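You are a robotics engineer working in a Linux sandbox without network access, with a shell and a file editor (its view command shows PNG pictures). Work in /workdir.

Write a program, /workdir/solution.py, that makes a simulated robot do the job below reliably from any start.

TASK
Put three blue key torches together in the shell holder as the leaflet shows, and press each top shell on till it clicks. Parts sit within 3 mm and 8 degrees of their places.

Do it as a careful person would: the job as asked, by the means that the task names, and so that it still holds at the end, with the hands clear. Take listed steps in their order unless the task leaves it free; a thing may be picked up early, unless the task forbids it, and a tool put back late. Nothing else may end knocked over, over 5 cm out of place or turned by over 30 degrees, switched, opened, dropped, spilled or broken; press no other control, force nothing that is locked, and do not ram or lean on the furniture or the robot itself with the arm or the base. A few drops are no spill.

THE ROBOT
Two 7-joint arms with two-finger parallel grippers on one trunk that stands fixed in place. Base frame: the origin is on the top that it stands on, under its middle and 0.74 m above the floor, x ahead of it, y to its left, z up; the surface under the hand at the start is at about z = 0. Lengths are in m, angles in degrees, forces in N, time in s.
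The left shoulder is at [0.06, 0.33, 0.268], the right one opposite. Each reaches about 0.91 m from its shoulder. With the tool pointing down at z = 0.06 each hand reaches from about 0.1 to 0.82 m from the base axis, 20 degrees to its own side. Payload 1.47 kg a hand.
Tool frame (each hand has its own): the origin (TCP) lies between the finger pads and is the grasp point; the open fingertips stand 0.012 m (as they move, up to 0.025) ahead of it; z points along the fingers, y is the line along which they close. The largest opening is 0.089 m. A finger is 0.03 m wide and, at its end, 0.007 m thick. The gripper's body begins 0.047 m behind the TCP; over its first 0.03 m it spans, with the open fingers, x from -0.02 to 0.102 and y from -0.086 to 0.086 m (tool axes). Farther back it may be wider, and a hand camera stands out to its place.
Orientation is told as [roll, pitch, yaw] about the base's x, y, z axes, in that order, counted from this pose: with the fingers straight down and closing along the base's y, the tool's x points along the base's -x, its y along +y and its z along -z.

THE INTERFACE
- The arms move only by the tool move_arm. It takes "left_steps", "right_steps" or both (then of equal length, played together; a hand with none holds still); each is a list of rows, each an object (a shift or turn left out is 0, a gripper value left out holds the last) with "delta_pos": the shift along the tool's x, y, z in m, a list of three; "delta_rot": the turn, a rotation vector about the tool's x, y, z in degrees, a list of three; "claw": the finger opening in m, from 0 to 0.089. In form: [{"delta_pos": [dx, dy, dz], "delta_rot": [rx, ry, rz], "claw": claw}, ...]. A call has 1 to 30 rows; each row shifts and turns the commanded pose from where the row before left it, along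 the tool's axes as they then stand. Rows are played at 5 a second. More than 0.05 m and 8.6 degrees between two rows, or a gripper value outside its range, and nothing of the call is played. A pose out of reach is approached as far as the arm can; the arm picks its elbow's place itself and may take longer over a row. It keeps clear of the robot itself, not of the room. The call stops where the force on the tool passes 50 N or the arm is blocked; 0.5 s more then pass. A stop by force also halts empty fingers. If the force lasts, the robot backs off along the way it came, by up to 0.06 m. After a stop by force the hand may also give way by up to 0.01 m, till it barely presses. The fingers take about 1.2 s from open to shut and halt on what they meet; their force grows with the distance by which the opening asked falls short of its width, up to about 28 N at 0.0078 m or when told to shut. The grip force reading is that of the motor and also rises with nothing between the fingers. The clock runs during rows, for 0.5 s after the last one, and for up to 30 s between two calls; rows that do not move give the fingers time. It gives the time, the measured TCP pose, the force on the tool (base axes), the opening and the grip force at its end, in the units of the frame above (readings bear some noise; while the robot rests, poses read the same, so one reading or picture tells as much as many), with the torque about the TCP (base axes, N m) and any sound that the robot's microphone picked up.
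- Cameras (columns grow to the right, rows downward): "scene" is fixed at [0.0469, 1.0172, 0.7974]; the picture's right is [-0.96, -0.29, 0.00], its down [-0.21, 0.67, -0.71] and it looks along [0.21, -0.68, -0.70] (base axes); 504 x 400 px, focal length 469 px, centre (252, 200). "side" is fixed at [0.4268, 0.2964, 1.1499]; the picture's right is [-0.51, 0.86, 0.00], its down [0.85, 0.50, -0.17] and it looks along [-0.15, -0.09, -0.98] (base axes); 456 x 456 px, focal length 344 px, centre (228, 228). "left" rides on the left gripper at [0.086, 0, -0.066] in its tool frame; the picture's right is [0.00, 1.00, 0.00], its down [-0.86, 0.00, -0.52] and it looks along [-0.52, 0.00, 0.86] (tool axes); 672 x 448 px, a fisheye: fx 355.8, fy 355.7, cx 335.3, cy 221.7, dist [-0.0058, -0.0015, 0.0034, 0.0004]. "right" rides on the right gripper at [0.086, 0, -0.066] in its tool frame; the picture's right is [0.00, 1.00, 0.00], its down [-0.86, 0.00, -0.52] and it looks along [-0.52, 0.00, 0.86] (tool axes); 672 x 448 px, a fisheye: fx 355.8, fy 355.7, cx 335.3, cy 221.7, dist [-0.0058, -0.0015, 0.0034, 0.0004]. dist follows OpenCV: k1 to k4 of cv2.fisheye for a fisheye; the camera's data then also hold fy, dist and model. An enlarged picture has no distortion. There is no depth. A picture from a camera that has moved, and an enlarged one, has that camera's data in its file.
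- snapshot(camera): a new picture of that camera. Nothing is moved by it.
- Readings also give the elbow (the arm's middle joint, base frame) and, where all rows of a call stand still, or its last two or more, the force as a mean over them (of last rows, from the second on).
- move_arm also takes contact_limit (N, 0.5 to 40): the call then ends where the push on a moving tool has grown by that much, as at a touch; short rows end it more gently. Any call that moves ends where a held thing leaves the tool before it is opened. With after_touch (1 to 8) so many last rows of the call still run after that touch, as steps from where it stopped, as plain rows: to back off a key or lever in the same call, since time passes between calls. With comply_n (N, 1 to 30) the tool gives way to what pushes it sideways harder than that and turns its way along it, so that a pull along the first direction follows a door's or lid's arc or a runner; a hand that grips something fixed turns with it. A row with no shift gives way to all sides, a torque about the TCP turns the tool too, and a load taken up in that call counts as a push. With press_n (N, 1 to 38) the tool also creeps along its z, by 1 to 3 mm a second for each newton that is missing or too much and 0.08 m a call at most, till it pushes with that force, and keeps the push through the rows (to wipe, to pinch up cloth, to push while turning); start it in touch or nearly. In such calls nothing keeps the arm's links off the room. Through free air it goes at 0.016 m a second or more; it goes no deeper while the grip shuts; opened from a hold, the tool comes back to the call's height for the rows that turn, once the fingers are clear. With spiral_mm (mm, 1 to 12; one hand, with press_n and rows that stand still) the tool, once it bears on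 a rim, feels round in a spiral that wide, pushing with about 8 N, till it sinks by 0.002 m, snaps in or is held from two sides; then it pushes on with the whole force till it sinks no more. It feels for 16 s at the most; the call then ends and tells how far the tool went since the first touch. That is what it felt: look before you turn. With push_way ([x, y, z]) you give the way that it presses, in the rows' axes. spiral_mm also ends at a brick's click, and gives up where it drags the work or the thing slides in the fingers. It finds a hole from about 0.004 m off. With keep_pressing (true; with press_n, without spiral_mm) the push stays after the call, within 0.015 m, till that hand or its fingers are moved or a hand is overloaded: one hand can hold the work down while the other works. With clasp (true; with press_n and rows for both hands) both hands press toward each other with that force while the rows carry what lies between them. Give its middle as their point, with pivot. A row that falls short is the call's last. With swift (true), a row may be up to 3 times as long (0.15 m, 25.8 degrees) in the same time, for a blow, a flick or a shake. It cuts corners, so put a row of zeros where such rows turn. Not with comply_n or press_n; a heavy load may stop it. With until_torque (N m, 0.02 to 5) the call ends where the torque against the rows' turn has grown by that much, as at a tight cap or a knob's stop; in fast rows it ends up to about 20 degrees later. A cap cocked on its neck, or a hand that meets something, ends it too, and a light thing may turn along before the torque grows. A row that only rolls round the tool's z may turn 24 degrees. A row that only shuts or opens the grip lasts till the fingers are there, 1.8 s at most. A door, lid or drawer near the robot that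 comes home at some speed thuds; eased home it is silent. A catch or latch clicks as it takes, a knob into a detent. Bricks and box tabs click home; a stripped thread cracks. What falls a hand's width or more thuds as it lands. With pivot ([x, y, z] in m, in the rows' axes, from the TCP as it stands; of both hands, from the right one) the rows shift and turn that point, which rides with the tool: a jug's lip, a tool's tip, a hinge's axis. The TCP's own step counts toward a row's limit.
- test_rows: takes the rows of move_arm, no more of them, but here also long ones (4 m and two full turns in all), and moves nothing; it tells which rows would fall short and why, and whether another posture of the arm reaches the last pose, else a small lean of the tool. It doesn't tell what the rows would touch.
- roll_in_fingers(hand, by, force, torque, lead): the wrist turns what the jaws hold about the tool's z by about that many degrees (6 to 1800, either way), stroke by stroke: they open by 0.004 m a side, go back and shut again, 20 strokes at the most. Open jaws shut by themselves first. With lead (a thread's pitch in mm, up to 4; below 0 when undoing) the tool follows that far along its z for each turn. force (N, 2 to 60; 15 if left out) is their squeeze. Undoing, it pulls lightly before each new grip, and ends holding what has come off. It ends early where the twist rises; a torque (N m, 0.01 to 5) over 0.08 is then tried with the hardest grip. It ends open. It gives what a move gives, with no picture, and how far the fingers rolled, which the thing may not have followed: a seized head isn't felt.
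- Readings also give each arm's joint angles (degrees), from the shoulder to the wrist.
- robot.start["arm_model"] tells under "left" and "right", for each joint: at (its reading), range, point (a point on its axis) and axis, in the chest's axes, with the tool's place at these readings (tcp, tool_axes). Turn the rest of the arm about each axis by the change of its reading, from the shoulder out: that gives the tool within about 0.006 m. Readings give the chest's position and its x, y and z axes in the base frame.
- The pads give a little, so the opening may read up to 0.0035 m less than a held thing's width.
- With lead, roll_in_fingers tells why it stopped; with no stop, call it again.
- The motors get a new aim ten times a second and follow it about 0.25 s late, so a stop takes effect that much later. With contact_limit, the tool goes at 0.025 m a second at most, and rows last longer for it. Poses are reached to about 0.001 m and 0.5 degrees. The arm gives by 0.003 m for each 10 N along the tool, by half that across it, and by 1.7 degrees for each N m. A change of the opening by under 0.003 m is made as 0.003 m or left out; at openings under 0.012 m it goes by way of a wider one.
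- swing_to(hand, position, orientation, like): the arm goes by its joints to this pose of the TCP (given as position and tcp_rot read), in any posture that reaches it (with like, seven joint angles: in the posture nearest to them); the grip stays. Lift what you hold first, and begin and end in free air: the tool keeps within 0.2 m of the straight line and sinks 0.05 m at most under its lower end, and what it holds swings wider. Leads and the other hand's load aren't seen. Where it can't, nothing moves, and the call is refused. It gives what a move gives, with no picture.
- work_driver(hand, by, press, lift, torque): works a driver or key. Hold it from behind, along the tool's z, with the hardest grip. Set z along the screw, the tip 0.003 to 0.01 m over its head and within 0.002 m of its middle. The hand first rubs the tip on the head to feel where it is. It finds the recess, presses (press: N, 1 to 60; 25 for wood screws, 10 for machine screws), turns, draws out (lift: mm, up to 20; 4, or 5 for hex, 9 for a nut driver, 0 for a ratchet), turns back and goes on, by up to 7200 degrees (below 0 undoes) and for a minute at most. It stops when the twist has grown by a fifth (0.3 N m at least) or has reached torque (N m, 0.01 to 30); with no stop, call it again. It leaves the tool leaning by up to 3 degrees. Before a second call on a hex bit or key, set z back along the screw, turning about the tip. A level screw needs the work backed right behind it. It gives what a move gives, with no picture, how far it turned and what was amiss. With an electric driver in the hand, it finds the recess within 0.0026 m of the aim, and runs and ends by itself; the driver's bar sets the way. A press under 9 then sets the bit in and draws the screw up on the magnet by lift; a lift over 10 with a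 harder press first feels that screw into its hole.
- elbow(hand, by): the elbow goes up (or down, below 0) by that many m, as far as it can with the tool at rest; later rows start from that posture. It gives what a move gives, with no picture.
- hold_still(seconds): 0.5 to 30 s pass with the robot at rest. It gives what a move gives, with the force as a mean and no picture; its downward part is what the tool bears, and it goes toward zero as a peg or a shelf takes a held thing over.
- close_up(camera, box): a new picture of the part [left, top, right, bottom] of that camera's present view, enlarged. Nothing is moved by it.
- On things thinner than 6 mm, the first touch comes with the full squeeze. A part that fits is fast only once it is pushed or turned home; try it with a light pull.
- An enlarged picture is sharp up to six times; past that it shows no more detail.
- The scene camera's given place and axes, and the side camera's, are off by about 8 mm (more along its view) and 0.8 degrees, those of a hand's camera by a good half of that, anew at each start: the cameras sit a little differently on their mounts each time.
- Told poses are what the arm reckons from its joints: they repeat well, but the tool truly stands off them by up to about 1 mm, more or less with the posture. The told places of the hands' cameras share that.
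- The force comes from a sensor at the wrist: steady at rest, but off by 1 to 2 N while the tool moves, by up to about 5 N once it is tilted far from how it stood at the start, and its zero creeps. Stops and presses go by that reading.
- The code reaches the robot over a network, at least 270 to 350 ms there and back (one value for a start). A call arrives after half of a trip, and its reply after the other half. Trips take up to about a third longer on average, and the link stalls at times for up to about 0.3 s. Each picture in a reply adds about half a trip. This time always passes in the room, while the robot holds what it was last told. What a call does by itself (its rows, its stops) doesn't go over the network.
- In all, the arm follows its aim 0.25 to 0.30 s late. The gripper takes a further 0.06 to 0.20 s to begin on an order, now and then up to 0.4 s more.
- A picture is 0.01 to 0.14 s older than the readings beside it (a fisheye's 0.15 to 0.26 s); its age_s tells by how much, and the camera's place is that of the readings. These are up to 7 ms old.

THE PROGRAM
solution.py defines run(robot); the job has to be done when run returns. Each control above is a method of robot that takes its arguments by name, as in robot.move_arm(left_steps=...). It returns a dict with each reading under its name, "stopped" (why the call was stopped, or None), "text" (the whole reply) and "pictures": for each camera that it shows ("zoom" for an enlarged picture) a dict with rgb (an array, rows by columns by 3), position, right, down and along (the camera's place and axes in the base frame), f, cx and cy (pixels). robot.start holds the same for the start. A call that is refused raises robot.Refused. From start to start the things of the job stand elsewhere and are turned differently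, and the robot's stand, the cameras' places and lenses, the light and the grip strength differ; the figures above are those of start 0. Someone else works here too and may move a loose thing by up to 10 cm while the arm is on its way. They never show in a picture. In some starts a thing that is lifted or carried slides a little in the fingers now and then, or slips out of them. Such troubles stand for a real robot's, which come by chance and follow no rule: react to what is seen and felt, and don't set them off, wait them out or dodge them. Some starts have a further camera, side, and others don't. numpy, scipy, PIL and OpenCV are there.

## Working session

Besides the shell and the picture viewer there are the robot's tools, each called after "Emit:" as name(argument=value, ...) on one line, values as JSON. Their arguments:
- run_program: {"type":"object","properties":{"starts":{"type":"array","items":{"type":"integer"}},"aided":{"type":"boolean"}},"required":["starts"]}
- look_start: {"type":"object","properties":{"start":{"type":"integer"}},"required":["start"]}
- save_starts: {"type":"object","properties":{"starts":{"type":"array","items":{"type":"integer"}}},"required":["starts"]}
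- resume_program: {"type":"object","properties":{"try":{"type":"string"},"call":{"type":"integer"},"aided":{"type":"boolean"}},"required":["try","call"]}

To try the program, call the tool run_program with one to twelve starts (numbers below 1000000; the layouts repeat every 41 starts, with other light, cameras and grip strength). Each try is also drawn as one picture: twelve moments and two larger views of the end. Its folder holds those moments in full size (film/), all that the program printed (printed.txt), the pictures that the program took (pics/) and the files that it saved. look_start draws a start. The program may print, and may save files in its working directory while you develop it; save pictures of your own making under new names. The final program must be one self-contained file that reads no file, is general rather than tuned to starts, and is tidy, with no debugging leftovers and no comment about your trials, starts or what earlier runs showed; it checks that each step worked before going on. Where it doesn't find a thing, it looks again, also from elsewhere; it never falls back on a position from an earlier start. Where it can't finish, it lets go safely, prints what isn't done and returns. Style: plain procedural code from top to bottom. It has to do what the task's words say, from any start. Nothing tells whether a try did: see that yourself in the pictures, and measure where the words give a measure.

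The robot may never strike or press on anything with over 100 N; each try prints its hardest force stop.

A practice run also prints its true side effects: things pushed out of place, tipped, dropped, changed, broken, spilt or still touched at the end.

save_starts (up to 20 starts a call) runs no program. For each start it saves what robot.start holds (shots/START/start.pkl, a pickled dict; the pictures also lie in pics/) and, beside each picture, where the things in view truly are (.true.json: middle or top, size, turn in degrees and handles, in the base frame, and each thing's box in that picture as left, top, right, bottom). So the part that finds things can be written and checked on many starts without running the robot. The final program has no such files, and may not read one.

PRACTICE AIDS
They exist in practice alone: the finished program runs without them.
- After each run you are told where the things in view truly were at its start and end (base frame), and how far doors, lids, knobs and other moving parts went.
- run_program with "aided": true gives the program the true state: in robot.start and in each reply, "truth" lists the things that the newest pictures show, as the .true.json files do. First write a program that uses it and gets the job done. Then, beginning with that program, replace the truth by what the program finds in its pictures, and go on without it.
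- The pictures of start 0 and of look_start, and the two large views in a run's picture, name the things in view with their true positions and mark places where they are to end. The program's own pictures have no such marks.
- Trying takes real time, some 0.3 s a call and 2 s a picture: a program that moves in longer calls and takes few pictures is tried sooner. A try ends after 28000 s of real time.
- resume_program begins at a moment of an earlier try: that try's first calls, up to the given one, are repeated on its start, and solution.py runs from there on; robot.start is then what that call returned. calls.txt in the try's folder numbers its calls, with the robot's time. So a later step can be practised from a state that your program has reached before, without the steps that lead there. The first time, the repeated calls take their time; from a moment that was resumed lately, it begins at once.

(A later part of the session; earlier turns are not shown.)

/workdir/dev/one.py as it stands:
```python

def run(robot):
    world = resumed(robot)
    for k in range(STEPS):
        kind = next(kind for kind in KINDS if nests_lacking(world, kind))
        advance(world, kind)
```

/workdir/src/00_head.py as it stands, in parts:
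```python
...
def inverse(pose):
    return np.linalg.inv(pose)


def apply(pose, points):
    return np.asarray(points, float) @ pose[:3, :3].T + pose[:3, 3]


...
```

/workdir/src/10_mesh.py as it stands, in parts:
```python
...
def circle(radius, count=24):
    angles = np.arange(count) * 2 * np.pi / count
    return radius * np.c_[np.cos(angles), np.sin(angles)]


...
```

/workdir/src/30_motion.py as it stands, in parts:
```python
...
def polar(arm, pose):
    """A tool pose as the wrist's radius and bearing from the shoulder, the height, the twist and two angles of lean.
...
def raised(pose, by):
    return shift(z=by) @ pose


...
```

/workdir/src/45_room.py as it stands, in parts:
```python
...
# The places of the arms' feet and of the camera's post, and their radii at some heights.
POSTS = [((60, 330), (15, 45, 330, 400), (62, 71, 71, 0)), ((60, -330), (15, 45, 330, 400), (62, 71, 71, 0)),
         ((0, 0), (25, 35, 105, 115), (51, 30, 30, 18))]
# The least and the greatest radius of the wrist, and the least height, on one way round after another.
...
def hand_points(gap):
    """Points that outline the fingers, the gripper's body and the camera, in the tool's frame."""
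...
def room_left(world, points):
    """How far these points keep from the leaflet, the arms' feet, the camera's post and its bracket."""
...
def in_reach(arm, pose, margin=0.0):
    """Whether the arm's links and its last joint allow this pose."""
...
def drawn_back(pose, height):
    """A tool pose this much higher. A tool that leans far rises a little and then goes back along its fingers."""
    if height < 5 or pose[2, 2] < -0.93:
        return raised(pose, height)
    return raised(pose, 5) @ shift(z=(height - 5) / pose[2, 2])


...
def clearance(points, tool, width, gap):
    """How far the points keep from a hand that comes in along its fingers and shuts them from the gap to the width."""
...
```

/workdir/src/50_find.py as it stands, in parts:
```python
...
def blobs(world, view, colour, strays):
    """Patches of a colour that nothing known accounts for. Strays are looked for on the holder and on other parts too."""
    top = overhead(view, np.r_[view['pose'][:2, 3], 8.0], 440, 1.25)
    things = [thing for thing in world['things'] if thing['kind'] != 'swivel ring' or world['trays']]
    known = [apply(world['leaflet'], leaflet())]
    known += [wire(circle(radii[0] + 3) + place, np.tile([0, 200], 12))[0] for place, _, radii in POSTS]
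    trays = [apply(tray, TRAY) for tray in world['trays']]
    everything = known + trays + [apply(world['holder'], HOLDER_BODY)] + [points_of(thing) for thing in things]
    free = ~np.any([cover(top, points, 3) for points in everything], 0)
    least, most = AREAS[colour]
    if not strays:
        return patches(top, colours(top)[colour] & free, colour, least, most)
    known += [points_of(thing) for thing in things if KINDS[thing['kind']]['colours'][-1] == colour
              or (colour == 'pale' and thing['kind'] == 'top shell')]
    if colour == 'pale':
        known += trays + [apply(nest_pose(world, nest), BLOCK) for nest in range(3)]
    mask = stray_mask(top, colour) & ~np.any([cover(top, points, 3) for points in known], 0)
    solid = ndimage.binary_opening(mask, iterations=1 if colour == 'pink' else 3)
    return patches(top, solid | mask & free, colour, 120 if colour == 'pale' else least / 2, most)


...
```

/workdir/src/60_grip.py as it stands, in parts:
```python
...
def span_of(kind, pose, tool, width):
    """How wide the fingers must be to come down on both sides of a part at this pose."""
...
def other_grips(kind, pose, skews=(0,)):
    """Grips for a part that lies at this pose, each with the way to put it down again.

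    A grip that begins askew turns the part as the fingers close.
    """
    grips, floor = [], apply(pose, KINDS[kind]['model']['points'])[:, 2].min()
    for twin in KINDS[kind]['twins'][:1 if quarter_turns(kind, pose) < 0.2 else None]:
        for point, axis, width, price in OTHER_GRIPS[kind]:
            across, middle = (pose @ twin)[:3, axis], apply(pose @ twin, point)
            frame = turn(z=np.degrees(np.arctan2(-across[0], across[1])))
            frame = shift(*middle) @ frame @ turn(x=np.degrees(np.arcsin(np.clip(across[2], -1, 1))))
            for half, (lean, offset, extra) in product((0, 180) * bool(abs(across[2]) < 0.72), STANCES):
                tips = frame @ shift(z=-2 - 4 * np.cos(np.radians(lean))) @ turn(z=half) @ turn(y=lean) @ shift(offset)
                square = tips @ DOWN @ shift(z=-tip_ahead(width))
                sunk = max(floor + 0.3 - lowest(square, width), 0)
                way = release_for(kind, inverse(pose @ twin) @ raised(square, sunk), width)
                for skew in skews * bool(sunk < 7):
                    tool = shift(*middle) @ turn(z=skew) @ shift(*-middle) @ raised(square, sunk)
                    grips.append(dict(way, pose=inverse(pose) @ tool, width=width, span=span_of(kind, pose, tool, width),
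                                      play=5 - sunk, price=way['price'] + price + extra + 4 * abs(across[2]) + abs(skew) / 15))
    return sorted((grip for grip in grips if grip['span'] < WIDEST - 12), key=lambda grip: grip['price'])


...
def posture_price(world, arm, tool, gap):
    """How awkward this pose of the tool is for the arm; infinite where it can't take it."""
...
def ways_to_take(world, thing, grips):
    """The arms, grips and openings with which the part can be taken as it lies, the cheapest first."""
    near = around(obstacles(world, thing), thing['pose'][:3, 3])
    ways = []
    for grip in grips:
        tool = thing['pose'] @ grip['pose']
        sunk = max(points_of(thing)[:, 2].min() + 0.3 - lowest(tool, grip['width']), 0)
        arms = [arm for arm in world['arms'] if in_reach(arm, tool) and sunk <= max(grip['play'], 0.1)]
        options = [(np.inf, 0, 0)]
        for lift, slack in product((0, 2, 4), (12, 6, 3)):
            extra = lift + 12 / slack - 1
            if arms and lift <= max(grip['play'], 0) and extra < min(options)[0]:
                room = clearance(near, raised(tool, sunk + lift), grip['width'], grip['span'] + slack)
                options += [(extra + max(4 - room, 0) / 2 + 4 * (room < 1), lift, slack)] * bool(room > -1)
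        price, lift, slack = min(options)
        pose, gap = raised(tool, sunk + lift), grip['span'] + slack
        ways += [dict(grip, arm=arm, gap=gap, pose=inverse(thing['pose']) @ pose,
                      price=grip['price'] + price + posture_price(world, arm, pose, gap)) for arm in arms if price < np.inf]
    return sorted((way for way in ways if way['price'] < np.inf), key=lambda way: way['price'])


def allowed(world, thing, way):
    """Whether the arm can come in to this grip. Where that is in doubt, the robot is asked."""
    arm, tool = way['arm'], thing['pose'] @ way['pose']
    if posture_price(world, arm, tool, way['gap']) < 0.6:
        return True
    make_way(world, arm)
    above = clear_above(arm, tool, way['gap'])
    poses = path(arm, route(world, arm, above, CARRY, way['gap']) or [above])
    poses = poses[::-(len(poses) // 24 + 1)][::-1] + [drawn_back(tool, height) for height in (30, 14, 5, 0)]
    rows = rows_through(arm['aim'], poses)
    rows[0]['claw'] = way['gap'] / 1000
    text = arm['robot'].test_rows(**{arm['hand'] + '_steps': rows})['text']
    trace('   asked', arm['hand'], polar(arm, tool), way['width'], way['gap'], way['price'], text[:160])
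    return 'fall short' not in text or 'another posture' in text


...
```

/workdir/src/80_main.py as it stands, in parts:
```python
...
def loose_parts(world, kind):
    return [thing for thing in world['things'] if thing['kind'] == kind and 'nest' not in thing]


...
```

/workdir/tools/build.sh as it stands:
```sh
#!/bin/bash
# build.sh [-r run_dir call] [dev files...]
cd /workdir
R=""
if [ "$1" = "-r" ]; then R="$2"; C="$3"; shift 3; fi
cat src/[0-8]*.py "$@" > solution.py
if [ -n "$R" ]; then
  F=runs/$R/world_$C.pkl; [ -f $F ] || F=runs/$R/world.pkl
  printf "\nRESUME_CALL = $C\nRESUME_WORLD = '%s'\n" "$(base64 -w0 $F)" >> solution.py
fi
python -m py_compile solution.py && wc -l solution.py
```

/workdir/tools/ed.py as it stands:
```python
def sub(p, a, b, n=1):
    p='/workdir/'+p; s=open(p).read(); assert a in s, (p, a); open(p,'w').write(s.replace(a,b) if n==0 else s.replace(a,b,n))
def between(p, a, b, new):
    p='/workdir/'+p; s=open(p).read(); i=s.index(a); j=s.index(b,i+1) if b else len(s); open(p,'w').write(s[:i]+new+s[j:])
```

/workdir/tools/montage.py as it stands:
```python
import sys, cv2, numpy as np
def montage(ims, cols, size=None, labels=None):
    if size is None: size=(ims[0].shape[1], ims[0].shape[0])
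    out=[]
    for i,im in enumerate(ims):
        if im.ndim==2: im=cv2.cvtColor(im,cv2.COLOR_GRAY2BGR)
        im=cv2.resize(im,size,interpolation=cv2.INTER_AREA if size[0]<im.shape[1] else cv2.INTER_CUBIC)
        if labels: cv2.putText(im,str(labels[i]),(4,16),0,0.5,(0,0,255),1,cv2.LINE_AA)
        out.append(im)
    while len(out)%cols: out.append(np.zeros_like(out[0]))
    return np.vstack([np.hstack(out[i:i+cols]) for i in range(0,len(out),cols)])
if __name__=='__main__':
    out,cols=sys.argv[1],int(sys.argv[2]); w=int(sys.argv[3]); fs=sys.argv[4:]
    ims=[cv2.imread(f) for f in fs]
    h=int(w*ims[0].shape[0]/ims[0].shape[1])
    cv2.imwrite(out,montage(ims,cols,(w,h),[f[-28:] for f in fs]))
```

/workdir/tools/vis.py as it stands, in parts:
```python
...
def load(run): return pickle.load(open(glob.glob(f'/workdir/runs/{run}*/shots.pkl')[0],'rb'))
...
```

```bash
cd /workdir; cut -c1-250 runs/040_start9/log.txt
```

```text
   asked right [297.88  49.17  31.02 274.2    0.23  58.  ] 27.8 39.8 9.45 right hand would fall short: row 16, 17 (row 16: the arm would meet the robot's body; short by 0.013 m and 0.0 degrees; no clear posture reaches the last pose f
   asked left [476.27 -65.86  31.02  29.23   0.23  58.  ] 27.8 39.8 10.95 left hand would fall short: row 27, 28 (row 27: the arm would meet the robot's body; short by 0.014 m and 0.0 degrees; no clear posture reaches the last pose fr
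   asked right [409.69  54.46  31.02 298.9    0.23  58.  ] 27.8 46.88 6.96 every row is in reach
reflector to 2 right price 6.96 relay
  unwind right None [20.7, 24.1, 29.2, 129.6, 37.5, 70.3, -148.7] [442.63  47.44  74.58 305.93   0.23  58.  ]
[0]   look reflector right [ 66.79  34.61  10.71  -4.18 -13.65 -36.35] moved [-0.29 -1.37  0.36  0.17 -0.24  0.21] [0.84, 0.84, 0.28]
    lower 5 [0.23 0.27 4.69] [-0.05 -0.03  0.04] [-0.7 -1.2  0.4] 46.5
    lower 0 [-0.37  0.17  0.99] [-0.06 -0.13 -0.02] [-0.5 -1.3  0.5] 46.5
  gripped 0.99 19.6 [-0.5  -1.34  0.55] [-0.37 -0.03  0.69]
  GRIP FAILED
  opened 46.5 [-0.56 -1.33  0.48]
=== saved at call 327 cpu 2.33
   asked right [297.19  49.23  31.34 274.45   0.36  58.  ] 27.8 39.8 9.71 right hand would fall short: row 8 (row 8: the arm would meet the robot's body; short by 0.012 m and 0.0 degrees; no clear posture reaches the last pose from he
   asked left [476.27 -65.95  31.34  29.63   0.36  58.  ] 27.8 39.8 11.21 left hand would fall short: row 27, 28 (row 27: the arm would meet the robot's body; short by 0.014 m and 0.0 degrees; no clear posture reaches the last pose fr
   asked left [384.24 -57.37  33.1   51.01   0.34  48.  ] 27.8 47.21 7.29 every row is in reach
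reflector to 2 left price 7.29 relay
  unwind left None [155.3, -57.3, -101.6, 138.1, -19.0, 63.7, -108.4] [412.41 -52.82  76.22  46.46   0.34  48.  ]
[1]   look reflector left [ 66.02  33.35  10.21  -5.47 -13.14 -47.14] moved [  0.01  -1.47  -0.51  -2.66   0.15 -10.52] [0.87, 0.87, 0.27]
=== saved at call 340 cpu 4.1
```

```bash
cd /workdir; cat tools/vis.py | head -30; cat > tools/ways.py <<'E'
exec(open('/workdir/tools/vis.py').read())
def trace(*a): pass
np.set_printoptions(suppress=True,precision=1,linewidth=200)
run,call,kind=sys.argv[1:4]
w=pickle.load(open(f'/workdir/runs/{run}/world_{call}.pkl','rb'))
t=loose_parts(w,kind)[0]
for sk in (0,10,-10,20,-20,30,-30):
    gs=other_grips(kind,t['pose'],(sk,))
    for g in gs:
        tool=t['pose']@g['pose']
        for arm in w['arms']:
            gap=g['span']+6
            rs=[room_left(w,apply(drawn_back(tool,z),hand_points(gap))) for z in (0,17,34,50)]
            above=drawn_back(tool,50)
            sight=room_left(w,np.linspace((above @ arm['eye'])[:3, 3], tool[:3, 3], 12))
            if min(rs)>-4 and in_reach(arm,tool,-10):
                print(sk,arm['hand'],polar(arm,tool),g['width'],round(g['span']),'price %.1f'%g['price'],np.array(rs),'sight %.0f'%sight,in_reach(arm,tool,3),in_reach(arm,above,3),'%.1f'%posture_price(w,arm,tool,gap))
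    print('  ways',[(x['arm']['hand'],x['width'],round(x['gap']),round(x['price'],1)) for x in ways_to_take(w,t,gs)])
E
python tools/ways.py 033_start12 416 button; python tools/ways.py 033_start9 306 reflector
```

```text
import sys,glob,pickle
sys.path.insert(0,'/workdir/tools')
from montage import montage
for f in sorted(glob.glob('/workdir/src/[0-8]*.py')): exec(compile(open(f).read(),f,'exec'))
def load(run): return pickle.load(open(glob.glob(f'/workdir/runs/{run}*/shots.pkl')[0],'rb'))
def oldview(s):
    he=np.load(f"/workdir/tools/he0_{s['hand']}.npy")[:6]
    A=np.stack([s['right'],s['down'],s['along']],1); U,_,V=np.linalg.svd(A); T=np.eye(4); T[:3,:3]=U@V; T[:3,3]=np.array(s['position'])*1000
    img=cv2.GaussianBlur(s['rgb'].astype(np.float32),(0,0),1.0)
    return dict(f=s['f'],centre=np.array([s['cx'],s['cy']])-0.5,told=T,pose=T@pose_from(he),image=img,rgb=s['rgb'],faint=2.5,screens=np.zeros((0,3,3)))
def draw(view,items,scale=1.0,crop=True,flip=True):
    im=cv2.resize(np.ascontiguousarray(view['rgb'][:,:,::-1]),None,fx=scale,fy=scale,interpolation=cv2.INTER_CUBIC); allp=[]
    for k,(model,T) in enumerate(items):
        pts,n=edge_samples(model,T,view,2000)
        uv=(pixels(view,apply(T,pts))+0.5)*scale-0.5; allp.append(uv)
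        for u in uv: cv2.circle(im,(int(u[0]*16),int(u[1]*16)),10,[(0,0,255),(0,255,255),(255,0,255)][k%3],-1,cv2.LINE_AA,4)
    allp=np.vstack(allp)
    if crop and len(allp):
        lo=np.maximum(allp.min(0)-15,0).astype(int); hi=(allp.max(0)+15).astype(int); im=im[lo[1]:hi[1],lo[0]:hi[0]]
    return np.ascontiguousarray(im[::-1,::-1]) if flip else im
def tile(ims,cols,w,h=None,labels=None,out='/workdir/v/m.png'):
    h=h or w; o=[]
    for im in ims:
        k=min(w/im.shape[1],h/im.shape[0]); r=cv2.resize(im,(max(1,int(im.shape[1]*k)),max(1,int(im.shape[0]*k))),interpolation=cv2.INTER_AREA if k<1 else cv2.INTER_CUBIC)
        z=np.zeros((h,w,3),np.uint8); z[:r.shape[0],:r.shape[1]]=r; o.append(z)
    cv2.imwrite(out,montage(o,cols,(w,h),labels))
def shapefit(build,p0,psig,views,T0,spreads=(1.2,0.7,0.4,-1,0.3,0.2,0.15,0.12),count=2500,vsig=(0.5,0.5,0.4,0.1,0.1,0.15),gsig=(2,2,.3,.3,.3,2)):
    """fit shape parameters together with one common and one per-view pose"""
    p0=np.array(p0,float); p=p0.copy(); g=np.zeros(6); x=np.zeros((len(views),6)); nv=len(views)
    free=False
0 left [235.5 -95.8  29.3 188.3   0.5 -36. ] 11.9 12 price 1.8 [ 0.9  4.1  3.9 -1.5] sight 29 True True inf
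  ways []
10 left [230.5 -89.5  29.3 192.    0.5 -36. ] 11.9 13 price 2.5 [-0.1  2.2 10.2 20.8] sight 28 True True inf
10 right [429.6  89.7  29.3  12.8   0.5 -36. ] 11.9 13 price 2.5 [-0.1  2.2 10.2 20.8] sight 28 False True inf
10 left [303.2 -86.6  26.4   9.   -0.6  58. ] 11.9 13 price 3.6 [ 0.9 12.2  9.4  8.1] sight 37 False False inf
10 right [357.8  87.2  26.4 195.2  -0.6  58. ] 11.9 13 price 3.6 [ 0.9 12.2  9.4  8.1] sight 37 True True inf
  ways []
  ways []
20 left [223.8 -83.   29.3 195.5   0.5 -36. ] 11.9 13 price 3.2 [-1.   1.   7.6 17.2] sight 28 True True inf
20 right [438.7  86.5  29.3  26.1   0.5 -36. ] 11.9 13 price 3.2 [-1.   1.   7.6 17.2] sight 28 True True inf
20 left [295.7 -79.3  26.4  11.7  -0.6  58. ] 11.9 13 price 4.3 [ 2.7 12.8 16.7 24.1] sight 36 False False inf
20 right [373.5  81.5  26.4 210.9  -0.6  58. ] 11.9 13 price 4.3 [ 2.7 12.8 16.7 24.1] sight 36 True True 6.5
  ways []
-20 left [ 240.6 -108.4   29.3  180.9    0.5  -36. ] 11.9 13 price 3.2 [ 5.2  8.8  6.6 -2.6] sight 29 True True inf
  ways []
30 left [286.6 -71.8  26.4  14.2  -0.6  58. ] 11.9 13 price 4.9 [ 2.5  9.8 28.9 42.8] sight 34 False False inf
30 right [398.1  77.   26.4 225.4  -0.6  58. ] 11.9 13 price 4.9 [ 2.5  9.8 28.9 42.8] sight 34 True True 6.5
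  ways []
-30 left [ 240.6 -114.7   29.3  177.2    0.5  -36. ] 11.9 13 price 3.8 [ 4.8  8.4 17.8 26.5] sight 29 True True 3.5
  ways [('left', 11.9, 25, np.float64(7.3))]
0 left [413.5 -70.9  34.   34.2   0.2  36. ] 27.8 28 price 1.8 [-1.4  7.9 -1.5  2.2] sight 6 True True inf
0 right [301.5  63.3  34.  260.    0.2  36. ] 27.8 28 price 1.8 [-1.4  7.9 -1.5  2.2] sight 8 True True inf
0 left [413.5 -70.9  34.  214.2  -0.2 -36. ] 27.8 28 price 1.8 [-1.4  7.9 -1.5  2.2] sight 43 True True inf
0 right [301.5  63.3  34.   80.   -0.2 -36. ] 27.8 28 price 1.8 [-1.4  7.9 -1.5  2.2] sight 42 True True inf
0 left [450.3 -67.7  32.8  31.1   0.2  48. ] 27.8 28 price 2.4 [ 3.  16.4 10.4 13.5] sight 19 True True 7.9
0 right [297.1  55.   32.8 268.4   0.2  48. ] 27.8 28 price 2.4 [ 3.  16.4 10.4 13.5] sight 20 True True 6.4
0 left [476.3 -65.9  31.   29.2   0.2  58. ] 27.8 28 price 2.9 [ 4.5 18.7 21.9 34.2] sight 31 True True 4.6
0 right [297.9  49.2  31.  274.2   0.2  58. ] 27.8 28 price 2.9 [ 4.5 18.7 21.9 34.2] sight 31 True True 3.1
  ways [('right', 27.8, 40, np.float64(9.4)), ('left', 27.8, 40, np.float64(10.9))]
10 left [397.5 -67.9  34.   41.2   0.2  36. ] 27.8 28 price 2.5 [-2.2 11.4  1.7  9.3] sight 7 True True inf
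10 right [327.7  62.9  34.  270.4   0.2  36. ] 27.8 28 price 2.5 [-2.2 11.4  1.7  9.3] sight 8 True True inf
10 left [397.5 -67.9  34.  221.2  -0.2 -36. ] 27.8 28 price 2.5 [-2.2 11.4  1.7  9.3] sight 43 True True inf
10 right [327.7  62.9  34.   90.4  -0.2 -36. ] 27.8 28 price 2.5 [-2.2 11.4  1.7  9.3] sight 42 True True inf
10 left [431.3 -64.1  32.8  37.4   0.2  48. ] 27.8 28 price 3.1 [ 4.1 16.4 19.1 20.1] sight 21 True True 4.7
10 right [331.   55.3  32.8 278.1   0.2  48. ] 27.8 28 price 3.1 [ 4.1 16.4 19.1 20.1] sight 22 True True 3.2
10 left [455.5 -61.8  31.   35.1   0.2  58. ] 27.8 28 price 3.6 [ 6.1 18.7 25.9 43.1] sight 33 True True 4.3
10 right [336.6  50.2  31.  283.2   0.2  58. ] 27.8 28 price 3.6 [ 6.1 18.7 25.9 43.1] sight 31 True True 2.8
  ways [('right', 27.8, 40, np.float64(6.7)), ('left', 27.8, 40, np.float64(8.2)), ('right', 27.8, 40, np.float64(9.6)), ('left', 27.8, 40, np.float64(11.1))]
-10 left [426.8 -74.   34.   27.3   0.2  36. ] 27.8 28 price 2.5 [-0.8  5.1 -1.5  1.4] sight 5 True True inf
-10 right [276.2  64.7  34.  248.6   0.2  36. ] 27.8 28 price 2.5 [-0.8  5.1 -1.5  1.4] sight 7 True True inf
-10 left [426.8 -74.   34.  207.3  -0.2 -36. ] 27.8 28 price 2.5 [-0.8  5.1 -1.5  1.4] sight 40 True True inf
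-10 right [276.2  64.7  34.   68.6  -0.2 -36. ] 27.8 28 price 2.5 [-0.8  5.1 -1.5  1.4] sight 40 True True inf
-10 left [466.1 -71.5  32.8  24.8   0.2  48. ] 27.8 28 price 3.1 [ 0.9 15.   6.9 10.5] sight 17 True True inf
-10 right [263.5  55.8  32.8 257.5   0.2  48. ] 27.8 28 price 3.1 [ 0.9 15.   6.9 10.5] sight 18 True True inf
-10 left [243.1 -96.7  29.  319.9  13.8   0. ] 21.7 25 price 3.3 [-2.3  9.8  9.8  0.5] sight 39 True True inf
-10 left [493.5 -70.   31.   23.4   0.2  58. ] 27.8 28 price 3.6 [ 2.8 18.7 17.9 24.3] sight 26 True True 7.9
-10 right [258.7  49.3  31.  264.    0.2  58. ] 27.8 28 price 3.6 [ 2.8 18.7 17.9 24.3] sight 28 True True 6.4
-10 left [187.1 -77.4  31.7 297.7  14.2 -23.5] 21.7 26 price 3.8 [-1.2  9.6  8.7  6.6] sight 39 False False inf
-10 left [175.8 -47.1  30.8  84.2 -15.5  47. ] 21.7 25 price 5.0 [ 5.4 19.4 20.8 27.4] sight 33 False False inf
-10 left [186.7 -37.8  29.   73.4 -16.4  56.7] 21.7 25 price 5.5 [ 9.4 25.6 27.  46.1] sight 38 False False inf
  ways [('right', 27.8, 40, np.float64(10.3)), ('left', 27.8, 40, np.float64(11.8))]
20 left [379.  -65.2  34.   48.5   0.2  36. ] 27.8 31 price 3.1 [-2.1 13.9 10.2 11.6] sight 8 True True inf
20 right [353.9  63.3  34.  280.1   0.2  36. ] 27.8 31 price 3.1 [-2.1 13.9 10.2 11.6] sight 9 True True inf
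20 left [379.  -65.2  34.  228.5  -0.2 -36. ] 27.8 31 price 3.1 [-2.1 13.9 10.2 11.6] sight 43 True True inf
20 right [353.9  63.3  34.  100.1  -0.2 -36. ] 27.8 31 price 3.1 [-2.1 13.9 10.2 11.6] sight 44 True True inf
20 left [409.3 -60.6  32.8  43.9   0.2  48. ] 27.8 31 price 3.7 [ 5.8 16.2 19.7 25.9] sight 23 True True 3.3
20 right [364.2  56.5  32.8 286.9   0.2  48. ] 27.8 31 price 3.7 [ 5.8 16.2 19.7 25.9] sight 24 True True 2.8
20 left [431.4 -57.8  31.   41.1   0.2  58. ] 27.8 28 price 4.2 [ 8.6 26.9 26.3 50.8] sight 33 True True 3.8
20 right [374.1  52.1  31.  291.3   0.2  58. ] 27.8 28 price 4.2 [ 8.6 26.9 26.3 50.8] sight 31 True True 2.3
  ways [('right', 27.8, 40, np.float64(6.7)), ('right', 27.8, 43, np.float64(6.8)), ('left', 27.8, 43, np.float64(7.3)), ('left', 27.8, 40, np.float64(8.2))]
-20 left [437.3 -77.2  34.   20.5   0.2  36. ] 27.8 31 price 3.1 [-3.  -0.4 -1.7 -3.8] sight 4 True True inf
-20 right [253.   67.4  34.  235.9   0.2  36. ] 27.8 31 price 3.1 [-3.  -0.4 -1.7 -3.8] sight 6 True True inf
-20 left [437.3 -77.2  34.  200.5  -0.2 -36. ] 27.8 31 price 3.1 [-3.  -0.4 -1.7 -3.8] sight 38 True True inf
-20 right [253.   67.4  34.   55.9  -0.2 -36. ] 27.8 31 price 3.1 [-3.  -0.4 -1.7 -3.8] sight 37 True True inf
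-20 left [478.5 -75.3  32.8  18.7   0.2  48. ] 27.8 31 price 3.7 [-2.2 10.4  4.3  4.7] sight 15 True True inf
-20 right [231.4  58.4  32.8 244.9   0.2  48. ] 27.8 31 price 3.7 [-2.2 10.4  4.3  4.7] sight 15 True True inf
-20 left [236.7 -94.5  29.  307.7  13.8   0. ] 21.7 28 price 4.0 [ 0.4 12.5  7.3 -1.3] sight 35 True True inf
-20 left [507.1 -74.2  31.   17.6   0.2  58. ] 27.8 28 price 4.2 [ 0.3 15.9 13.8 13.7] sight 21 False False inf
-20 right [220.4  51.3  31.  252.1   0.2  58. ] 27.8 28 price 4.2 [ 0.3 15.9 13.8 13.7] sight 23 True True inf
-20 left [199.2 -72.5  31.7 282.8  14.2 -23.5] 21.7 29 price 4.5 [2.4 8.8 6.2 5.6] sight 40 False False inf
-20 right [473.8  82.7  31.7 127.5  14.2 -23.5] 21.7 29 price 4.5 [2.4 8.8 6.2 5.6] sight 39 False False inf
-20 left [198.  -57.8  31.9 266.6  14.7 -35.3] 21.7 29 price 5.1 [ 5.5 16.9 11.9 13.7] sight 45 False False inf
-20 right [503.6  77.9  31.9 130.8  14.7 -35.3] 21.7 29 price 5.1 [ 5.5 16.9 11.9 13.7] sight 44 False False inf
-20 left [198.  -57.8  31.9  86.6 -14.7  35.3] 21.7 29 price 5.1 [ 5.5 16.9 11.9 13.7] sight 24 False False inf
-20 right [503.6  77.9  31.9 310.8 -14.7  35.3] 21.7 29 price 5.1 [ 5.5 16.9 11.9 13.7] sight 26 False False inf
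-20 left [210.4 -45.8  30.8  72.8 -15.5  47. ] 21.7 29 price 5.7 [ 9.4 19.5 20.2 26.4] sight 33 True True 2.6
-20 right [530.   73.9  30.8 313.1 -15.5  47. ] 21.7 29 price 5.7 [ 9.4 19.5 20.2 26.4] sight 32 True True 3.1
-20 left [226.3 -38.7  29.   64.2 -16.4  56.7] 21.7 29 price 6.2 [13.3 25.1 26.5 46.4] sight 35 True False inf
-20 right [547.8  71.2  29.  314.4 -16.4  56.7] 21.7 29 price 6.2 [13.3 25.1 26.5 46.4] sight 36 True True 1.3
  ways [('right', 21.7, 41, np.float64(7.3)), ('left', 21.7, 41, np.float64(8.1)), ('right', 21.7, 41, np.float64(8.6))]
30 left [332.8 -69.8  34.2  63.1   0.2  24. ] 27.8 35 price 3.2 [-2.6 -1.6 -0.2  3.5] sight 3 True True inf
30 right [366.1  71.7  34.2 281.6   0.2  24. ] 27.8 35 price 3.2 [-2.6 -1.6 -0.2  3.5] sight 6 True True inf
30 left [332.8 -69.8  34.2 243.1  -0.2 -24. ] 27.8 35 price 3.2 [-2.6 13.2  0.1  4.1] sight 37 True True inf
30 right [366.1  71.7  34.2 101.6  -0.2 -24. ] 27.8 35 price 3.2 [-2.6 13.2  0.1  4.1] sight 36 True True inf
30 left [358.3 -62.6  34.   56.    0.2  36. ] 27.8 35 price 3.8 [ 0.2 15.  14.9 14.9] sight 9 True True inf
30 right [379.4  64.3  34.  289.1   0.2  36. ] 27.8 35 price 3.8 [ 0.2 15.  14.9 14.9] sight 9 True True inf
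30 left [358.3 -62.6  34.  236.   -0.2 -36. ] 27.8 35 price 3.8 [ 0.2 15.  14.9 14.9] sight 44 True True inf
30 right [379.4  64.3  34.  109.1  -0.2 -36. ] 27.8 35 price 3.8 [ 0.2 15.  14.9 14.9] sight 46 True True inf
30 left [384.5 -57.2  32.8  50.6   0.2  48. ] 27.8 35 price 4.4 [ 9.1 21.9 23.7 31.4] sight 24 True True 2.7
30 right [396.   58.3  32.8 295.1   0.2  48. ] 27.8 35 price 4.4 [ 9.1 21.9 23.7 31.4] sight 25 True True 2.2
30 left [404.2 -53.9  31.   47.3   0.2  58. ] 27.8 35 price 4.9 [11.8 30.2 31.6 57.1] sight 33 True True 3.1
30 right [409.7  54.5  31.  298.9   0.2  58. ] 27.8 35 price 4.9 [11.8 30.2 31.6 57.1] sight 32 True True 1.6
  ways [('right', 27.8, 47, np.float64(6.5)), ('right', 27.8, 47, np.float64(6.6)), ('left', 27.8, 47, np.float64(7.1)), ('left', 27.8, 47, np.float64(8.0))]
-30 left [232.4 -92.   29.  295.2  13.8   0. ] 21.7 32 price 4.7 [ 1.9  6.9  2.  -3.3] sight 32 True True inf
-30 right [427.8  91.1  29.  112.2  13.8   0. ] 21.7 32 price 4.7 [ 1.9  6.9  2.  -3.3] sight 30 True True inf
-30 left [215.  -69.   31.7 269.2  14.2 -23.5] 21.7 32 price 5.2 [2.7 8.3 3.8 4.8] sight 39 True False inf
-30 right [465.8  80.5  31.7 119.8  14.2 -23.5] 21.7 32 price 5.2 [2.7 8.3 3.8 4.8] sight 37 True True 6.5
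-30 left [225.  -56.   31.9 254.7  14.7 -35.3] 21.7 32 price 5.8 [ 7.6 16.4 12.2 13.3] sight 41 True True 3.0
-30 right [490.   75.1  31.9 123.6  14.7 -35.3] 21.7 32 price 5.8 [ 7.6 16.4 12.2 13.3] sight 44 True True 2.5
-30 left [225.  -56.   31.9  74.7 -14.7  35.3] 21.7 32 price 5.8 [ 7.6 16.4 12.2 13.3] sight 24 True True 3.0
-30 right [490.   75.1  31.9 303.6 -14.7  35.3] 21.7 32 price 5.8 [ 7.6 16.4 12.2 13.3] sight 27 True True 2.5
-30 left [245.1 -46.2  30.8  63.3 -15.5  47. ] 21.7 31 price 6.4 [14.3 19.9 20.  27.8] sight 31 True True 1.6
-30 right [511.9  70.7  30.8 306.4 -15.5  47. ] 21.7 31 price 6.4 [14.3 19.9 20.  27.8] sight 32 True True 1.1
-30 left [265.  -40.8  29.   56.3 -16.4  56.7] 21.7 32 price 6.9 [18.2 26.9 29.2 51.9] sight 35 False False inf
-30 right [526.6  67.6  29.  307.9 -16.4  56.7] 21.7 32 price 6.9 [18.2 26.9 29.2 51.9] sight 34 True True 0.4
  ways [('right', 21.7, 44, np.float64(6.9)), ('right', 21.7, 43, np.float64(7.1)), ('right', 21.7, 44, np.float64(7.6)), ('right', 21.7, 44, np.float64(7.6)), ('left', 21.7, 43, np.float64(7.6)), ('left', 21.7, 44, np.float64(8.1)), ('left', 21.7, 44, np.float64(8.1)), ('right', 21.7, 44, np.float64(11.5))]
```

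```bash
cd /workdir; python - <<'E'
exec(open('tools/ed.py').read())
sub('src/45_room.py', "(51, 30, 30, 18)", "(51, 30, 30, 10)")
between('src/60_grip.py', "        options = [(np.inf, 0, 0)]", "def allowed", '''        options = [(np.inf, 0, 0)]
        for lift, slack in product((0, 2, 4), (12, 6, 3)):
            extra = lift + 12 / slack - 1
            if arms and lift <= max(grip['play'], 0) and extra < min(options)[0]:
                pose, gap = raised(tool, sunk + lift), grip['span'] + slack
                room = clearance(near, pose, grip['width'], gap)
                tight = max(4 - room, 0) / 2 + max(10 - room_left(world, apply(pose, hand_points(gap))), 0) * 0.7
                options += [(extra + tight + 4 * (room < 1), lift, slack)] * bool(room > -1)
        price, lift, slack = min(options)
        pose, gap = raised(tool, sunk + lift), grip['span'] + slack
        ways += [dict(grip, arm=arm, gap=gap, pose=inverse(thing['pose']) @ pose,
                      price=grip['price'] + price + posture_price(world, arm, pose, gap)) for arm in arms if price < np.inf]
    return sorted((way for way in ways if way['price'] < np.inf), key=lambda way: way['price'])


''')
sub('src/60_grip.py', """    A grip that begins askew turns the part as the fingers close.
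""", """    A grip that begins askew turns the part as the fingers close; the reflector's thin rim tends to turn the wrong way.
""")
sub('src/60_grip.py', """                    grips.append(dict(way, pose=inverse(pose) @ tool, width=width, span=span_of(kind, pose, tool, width),
                                      play=5 - sunk, price=way['price'] + price + extra + 4 * abs(across[2]) + abs(skew) / 15))
""", """                    awry = 4 * abs(across[2]) + abs(skew) / (3 if (kind, axis) == ('reflector', 1) else 15)
                    grips.append(dict(way, pose=inverse(pose) @ tool, width=width, span=span_of(kind, pose, tool, width),
                                      play=5 - sunk, price=way['price'] + price + extra + awry))
""")
E
python tools/ways.py 033_start12 416 button | grep ways; python tools/ways.py 033_start9 306 reflector | grep ways;  echo "STEPS = 2" > /tmp/n.py; tools/build.sh -r 033_start12 416 dev/log.py /tmp/n.py dev/one.py
```

```text
  ways []
  ways []
  ways []
  ways [('right', 11.9, 19, np.float64(16.8))]
  ways [('left', 11.9, 25, np.float64(9.8))]
  ways [('right', 11.9, 19, np.float64(17.7))]
  ways [('left', 11.9, 25, np.float64(10.9))]
  ways [('right', 27.8, 34, np.float64(10.9)), ('left', 27.8, 34, np.float64(12.4)), ('right', 27.8, 34, np.float64(14.7)), ('left', 27.8, 34, np.float64(16.2))]
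  ways [('right', 27.8, 40, np.float64(12.2)), ('left', 27.8, 40, np.float64(13.7)), ('right', 27.8, 34, np.float64(14.1)), ('left', 27.8, 34, np.float64(15.6))]
  ways [('right', 27.8, 34, np.float64(18.7)), ('left', 27.8, 34, np.float64(20.2))]
  ways [('right', 27.8, 40, np.float64(13.6)), ('left', 27.8, 40, np.float64(15.1)), ('right', 27.8, 43, np.float64(15.6)), ('left', 27.8, 43, np.float64(16.1)), ('right', 27.8, 43, np.float64(24.3)), ('left', 27.8, 43, np.float64(24.8))]
  ways [('right', 21.7, 41, np.float64(7.3)), ('left', 21.7, 41, np.float64(8.1)), ('right', 21.7, 41, np.float64(8.6))]
  ways [('right', 27.8, 47, np.float64(14.5)), ('right', 27.8, 47, np.float64(15.2)), ('left', 27.8, 47, np.float64(15.7)), ('left', 27.8, 47, np.float64(16.0)), ('right', 27.8, 47, np.float64(21.2)), ('right', 27.8, 47, np.float64(21.2)), ('left', 27.8, 47, np.float64(21.7)), ('left', 27.8, 47, np.float64(21.7))]
  ways [('right', 21.7, 44, np.float64(6.9)), ('right', 21.7, 43, np.float64(7.1)), ('right', 21.7, 44, np.float64(7.6)), ('right', 21.7, 44, np.float64(7.6)), ('left', 21.7, 43, np.float64(7.6)), ('left', 21.7, 44, np.float64(8.1)), ('left', 21.7, 44, np.float64(8.1)), ('right', 21.7, 44, np.float64(16.0)), ('right', 21.7, 44, np.float64(16.5))]
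1875 solution.py
```

Emit:
resume_program(try="033_start12", call=416)

```text
start 12: the program ran to its end; ended at 920 s after 23 calls; force stops 0; side effects: none; picture: runs/041_start12/film.png
truly, at the start (base frame, m): bottom shell middle [0.292, 0.316, 0.01], turned -19.0 degrees; cell module middle [0.383, 0.472, 0.009], turned 39.0 degrees; lamp reflector middle [0.093, 0.001, 0.011], turned 86.0 degrees; large button middle [0.453, 0.059, 0.004], turned 74.0 degrees; swivel ring middle [0.276, -0.064, 0.013], turned -1.0 degrees; bottom shell middle [0.288, 0.452, 0.01], turned -66.0 degrees; cell module middle [0.209, 0.559, 0.009], turned -120.0 degrees; lamp reflector middle [0.173, 0.181, 0.012], turned -108.0 degrees; large button middle [0.203, 0.391, 0.004], turned -164.0 degrees; swivel ring middle [0.275, -0.12, 0.013], turned -1.0 degrees; bottom shell middle [0.411, 0.531, 0.01], turned -3.0 degrees; cell module middle [0.438, 0.233, 0.009], turned -135.0 degrees; lamp reflector middle [0.148, -0.038, 0.012], turned 24.0 degrees; swivel ring middle [0.274, -0.176, 0.013], turned -1.0 degrees; top shell middle [0.155, -0.194, 0.008], turned -109.0 degrees; top shell middle [0.458, -0.199, 0.008], turned 175.0 degrees
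truly, at the end (base frame, m): bottom shell middle [0.335, 0.122, 0.018], turned 1.0 degrees; cell module middle [0.328, 0.036, 0.024], turned 1.0 degrees; lamp reflector middle [0.366, 0.2, 0.024], turned 0.0 degrees; swivel ring middle [0.276, -0.064, 0.013], turned -1.0 degrees; bottom shell middle [0.335, 0.042, 0.018], turned 1.0 degrees; cell module middle [0.327, 0.117, 0.024], turned 0.0 degrees; lamp reflector middle [0.365, 0.119, 0.024], turned 0.0 degrees; swivel ring middle [0.275, -0.12, 0.013], turned -1.0 degrees; bottom shell middle [0.335, 0.204, 0.018], turned 0.0 degrees; cell module middle [0.327, 0.198, 0.024], turned 0.0 degrees; lamp reflector middle [0.366, 0.04, 0.024], turned 1.0 degrees; large button middle [0.027, 0.246, 0.004], turned 92.0 degrees; swivel ring middle [0.274, -0.176, 0.013], turned -1.0 degrees; top shell middle [0.155, -0.194, 0.008], turned -109.0 degrees; top shell middle [0.458, -0.199, 0.008], turned 175.0 degrees; top shell middle [0.329, -0.298, 0.008], turned 151.0 degrees
```

```bash
cd /workdir; cut -c1-250 runs/041_start12/log.txt; tools/build.sh -r 033_start9 306 dev/log.py /tmp/n.py dev/one.py
```

```text
   asked left [ 240.59 -108.42   29.34  180.93    0.53  -36.  ] 11.9 25.11 9.79 every row is in reach
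button to 2 left price 9.79 relay
[0]   look button left [ 27.65 246.65  -0.16   0.22  -0.02  92.44] moved [ 0.14 -0.47  0.28 -0.37 -0.35 -0.23] [0.81, 0.81, 0.46]
      >> None ["left hand out of reach, approached as far as the arm can: row 6 (row 6: the arm would meet the robot's body; short by 0.003 m and 0.0 degrees)"]
      >> None ["left hand out of reach, approached as far as the arm can: row 1 (row 1: the arm would meet the robot's body; short by 0.004 m and 0.0 degrees)"]
      >> None ["left hand out of reach, approached as far as the arm can: row 1 (row 1: the arm would meet the robot's body; short by 0.004 m and 0.0 degrees)"]
    lower 5 [-3.35 -9.02 16.93] [0.12 0.05 0.12] [ 0.7 -0.3  0.4] 25.5
  gripped 16.93 25.5 [ 0.7 -0.3  0.4] [-3.35 -9.02 16.93]
  GRIP FAILED
  opened 25.5 [ 0.66 -0.36  0.31]
=== saved at call 430 cpu 1.76
   asked left [ 240.16 -115.09   29.57  177.5     0.13  -36.  ] 11.9 25.33 10.75 left hand would fall short: row 4, 5 (row 4: the arm would meet the robot's body; short by 0.011 m and 0.0 degrees; no clear posture reaches the last pose from 
   asked left [ 240.36 -108.81   29.57  181.21    0.13  -36.  ] 11.9 25.16 13.49 left hand would fall short: row 3, 4 (row 3: the arm would meet the robot's body; short by 0.006 m and 0.0 degrees; another posture of the arm reaches the last 
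button to 2 left price 13.49 relay
[1]   look button left [ 27.35 246.26  -0.37   0.25   0.11  92.43] moved [-0.37  0.31 -0.21  0.1   0.06 -0.02] [0.8, 0.8, 0.33]
      >> None ["left hand out of reach, approached as far as the arm can: row 6 (row 6: the arm would meet the robot's body; short by 0.003 m and 0.0 degrees)"]
      >> None ["left hand out of reach, approached as far as the arm can: row 1 (row 1: the arm would meet the robot's body; short by 0.004 m and 0.0 degrees)"]
    lower 5 [-2.63 -8.48 17.12] [ 0.12  0.11 -0.18] [ 0.5 -0.3  0. ] 25.5
  gripped 17.12 25.5 [ 0.5 -0.3  0. ] [-2.63 -8.48 17.12]
  GRIP FAILED
  opened 25.5 [ 0.51 -0.25 -0.02]
=== saved at call 439 cpu 2.76
1875 solution.py
```

Emit:
resume_program(try="033_start9", call=306)

```text
start 9: the program ran to its end; ended at 764 s after 29 calls; force stops 0; side effects: none; picture: runs/042_start9/film.png
truly, at the start (base frame, m): bottom shell middle [0.004, 0.502, 0.01], turned -165.0 degrees; cell module middle [0.315, 0.596, 0.009], turned 79.0 degrees; lamp reflector middle [0.068, 0.035, 0.012], turned -37.0 degrees; large button middle [0.439, 0.47, 0.004], turned 18.0 degrees; swivel ring middle [0.227, 0.009, 0.013], turned 4.0 degrees; bottom shell middle [0.246, 0.476, 0.01], turned 3.0 degrees; cell module middle [0.438, 0.359, 0.009], turned 16.0 degrees; lamp reflector middle [0.171, 0.089, 0.011], turned -55.0 degrees; swivel ring middle [0.231, -0.047, 0.013], turned 4.0 degrees; bottom shell middle [0.377, 0.483, 0.01], turned 90.0 degrees; cell module middle [0.431, 0.252, 0.009], turned 152.0 degrees; lamp reflector middle [0.195, 0.167, 0.012], turned -137.0 degrees; large button middle [0.097, 0.469, 0.004], turned -10.0 degrees; swivel ring middle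 [0.235, -0.103, 0.013], turned 4.0 degrees; top shell middle [0.395, 0.0, 0.008], turned -16.0 degrees; top shell middle [0.451, -0.145, 0.008], turned 161.0 degrees
truly, at the end (base frame, m): bottom shell middle [0.335, 0.302, 0.018], turned 1.0 degrees; cell module middle [0.327, 0.136, 0.024], turned 0.0 degrees; lamp reflector middle [0.191, 0.136, 0.011], turned -154.0 degrees; large button middle [0.439, 0.47, 0.004], turned 18.0 degrees; swivel ring middle [0.227, 0.009, 0.013], turned 4.0 degrees; bottom shell middle [0.335, 0.223, 0.018], turned 0.0 degrees; cell module middle [0.327, 0.296, 0.024], turned 0.0 degrees; large button middle [0.564, 0.462, 0.004], turned -131.0 degrees; swivel ring middle [0.231, -0.047, 0.013], turned 4.0 degrees; bottom shell middle [0.335, 0.143, 0.018], turned 0.0 degrees; swivel ring middle [0.235, -0.103, 0.013], turned 4.0 degrees; top shell middle [0.395, 0.0, 0.008], turned -16.0 degrees; top shell middle [0.451, -0.145, 0.008], turned 161.0 degrees; top shell middle [0.304, -0.244, 0.008], turned 52.0 degrees; parts rest middle [0.255, -0.045, 0.009], turned -86.0 degrees; leaflet middle [0.579, 0.22, 0.133], turned -90.0 degrees
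```

```bash
cd /workdir; cut -c1-250 runs/042_start9/log.txt
```

```text
   asked right [297.88  49.17  31.02 274.2    0.23  58.  ] 27.8 33.8 10.88 right hand would fall short: row 16, 17 (row 16: the arm would meet the robot's body; short by 0.013 m and 0.0 degrees; no clear posture reaches the last pose f
   asked left [476.27 -65.86  31.02  29.23   0.23  58.  ] 27.8 33.8 12.38 left hand would fall short: row 27, 28 (row 27: the arm would meet the robot's body; short by 0.014 m and 0.0 degrees; no clear posture reaches the last pose fr
   asked right [297.13  54.96  32.79 268.39   0.22  48.  ] 27.8 33.8 14.72 right hand would fall short: row 20, 21, 22 (row 20: the arm would meet the robot's body; short by 0.004 m and 0.0 degrees; no clear posture reaches the last po
   asked left [450.31 -67.74  32.79  31.08   0.22  48.  ] 27.8 33.8 16.22 left hand would fall short: row 25, 26, 27 (row 25: the arm would meet the robot's body; short by 0.004 m and 0.0 degrees; no clear posture reaches the last pos
reflector to 2 right price 7.38 relay
[0]   look reflector right [ 67.38  34.03  10.75  -3.46 -13.65 -36.5 ] moved [ 0.51 -1.49  0.21  0.82 -0.02 -0.02] [0.82, 0.82, 0.29]
    lower 5 [-0.6   0.06  4.4 ] [-0.12  0.11 -0.18] [-0.8 -0.7  0.2] 43.7
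      >> stopped in row 4 (right hand): the force on the tool changed by as much as was asked; the commanded pose now lies on the row's line, as far along as the tool got []
    lower -9 [-0.2   0.26  1.5 ] [-0.12  0.11 -0.18] [-0.9 -0.8  1. ] 43.7
  gripped 0.16 28.0 [-0.97 -0.88  1.95] [ 0.3  -0.74  0.3 ]
    lower 12 [  1.83 -11.32  11.62] [ 0.11 -0.09  0.13] [-0.3 -1.2  0.4] 27.7
      >> stopped in row 10 (right hand): the force on the tool changed by as much as was asked; the commanded pose now lies on the row's line, as far along as the tool got []
    lower -6 [ 1.43 -3.62 -0.28] [ 0.11 -0.09  0.13] [ 0.1 -2.   1.1] 27.7
  laid reflector [ 192.14  136.31   11.18  -18.12   -4.99 -149.05]
  opened 36.1 [-1.03 -0.96  2.02]
=== saved at call 330 cpu 2.64
reflector to 2 left price 1.0 
[1]   look reflector left [ 190.95  135.88   10.3   -18.12   -4.19 -153.2 ] moved [-1.39  4.12 -1.14  6.17  0.53 25.11] [0.26, 0.85, 0.27]
=== saved at call 335 cpu 3.91
```

```bash
cd /workdir; python - <<'E'
exec(open('tools/ed.py').read())
sub('src/45_room.py', "(62, 71, 71, 0)", "(58, 69, 71, 0)", 0)
sub('src/45_room.py', "(51, 30, 30, 10)", "(48, 30, 30, 10)")
sub('src/50_find.py', "circle(radii[0] + 3)", "circle(radii[0] + 6.5)")
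sub('src/60_grip.py', """                tight = max(4 - room, 0) / 2 + max(10 - room_left(world, apply(pose, hand_points(gap))), 0) * 0.7
""", """                tight = max(4 - room, 0) / 2 + max(14 - room_left(world, apply(pose, hand_points(gap))), 0) * gap / 40
""")
sub('src/60_grip.py', """    poses = poses[::-(len(poses) // 24 + 1)][::-1] + [drawn_back(tool, height) for height in (30, 14, 5, 0)]
""", """    poses = poses[::-(len(poses) // 21 + 1)][::-1] + [drawn_back(tool, height) for height in (30, 24, 19, 14, 9, 5, 0)]
""")
sub('src/60_grip.py', """    return 'fall short' not in text or 'another posture' in text
""", """    return 'fall short' not in text or ('another posture' in text and 'body' not in text)
""")
E
python tools/ways.py 033_start12 416 button | grep ways; echo "STEPS = 4" > /tmp/n.py; tools/build.sh -r 033_start12 416 dev/log.py /tmp/n.py dev/one.py
```

```text
  ways [('left', 11.9, 18, np.float64(10.5))]
  ways [('left', 11.9, 19, np.float64(15.1))]
  ways []
  ways [('right', 11.9, 19, np.float64(11.9))]
  ways [('left', 11.9, 25, np.float64(9.6))]
  ways [('right', 11.9, 19, np.float64(12.7))]
  ways [('left', 11.9, 25, np.float64(9.9))]
1875 solution.py
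```

Emit:
resume_program(try="033_start12", call=416)

```text
start 12: the program ran to its end; ended at 950 s after 72 calls; force stops 0; side effects: none; picture: runs/043_start12/film.png
truly, at the start (base frame, m): bottom shell middle [0.292, 0.316, 0.01], turned -19.0 degrees; cell module middle [0.383, 0.472, 0.009], turned 39.0 degrees; lamp reflector middle [0.093, 0.001, 0.011], turned 86.0 degrees; large button middle [0.453, 0.059, 0.004], turned 74.0 degrees; swivel ring middle [0.276, -0.064, 0.013], turned -1.0 degrees; bottom shell middle [0.288, 0.452, 0.01], turned -66.0 degrees; cell module middle [0.209, 0.559, 0.009], turned -120.0 degrees; lamp reflector middle [0.173, 0.181, 0.012], turned -108.0 degrees; large button middle [0.203, 0.391, 0.004], turned -164.0 degrees; swivel ring middle [0.275, -0.12, 0.013], turned -1.0 degrees; bottom shell middle [0.411, 0.531, 0.01], turned -3.0 degrees; cell module middle [0.438, 0.233, 0.009], turned -135.0 degrees; lamp reflector middle [0.148, -0.038, 0.012], turned 24.0 degrees; swivel ring middle [0.274, -0.176, 0.013], turned -1.0 degrees; top shell middle [0.155, -0.194, 0.008], turned -109.0 degrees; top shell middle [0.458, -0.199, 0.008], turned 175.0 degrees
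truly, at the end (base frame, m): bottom shell middle [0.335, 0.122, 0.018], turned 1.0 degrees; cell module middle [0.328, 0.036, 0.024], turned 1.0 degrees; lamp reflector middle [0.366, 0.2, 0.024], turned 0.0 degrees; swivel ring middle [0.276, -0.064, 0.013], turned -1.0 degrees; bottom shell middle [0.335, 0.042, 0.018], turned 1.0 degrees; cell module middle [0.327, 0.117, 0.024], turned 0.0 degrees; lamp reflector middle [0.365, 0.119, 0.024], turned 0.0 degrees; swivel ring middle [0.275, -0.12, 0.013], turned -1.0 degrees; bottom shell middle [0.335, 0.204, 0.018], turned 0.0 degrees; cell module middle [0.327, 0.198, 0.024], turned 0.0 degrees; lamp reflector middle [0.366, 0.04, 0.024], turned 1.0 degrees; large button middle [0.027, 0.243, 0.004], turned 92.0 degrees; swivel ring middle [0.274, -0.176, 0.013], turned -1.0 degrees; top shell middle [0.155, -0.194, 0.008], turned -109.0 degrees; top shell middle [0.458, -0.199, 0.008], turned 175.0 degrees; top shell middle [0.329, -0.298, 0.008], turned 151.0 degrees
```

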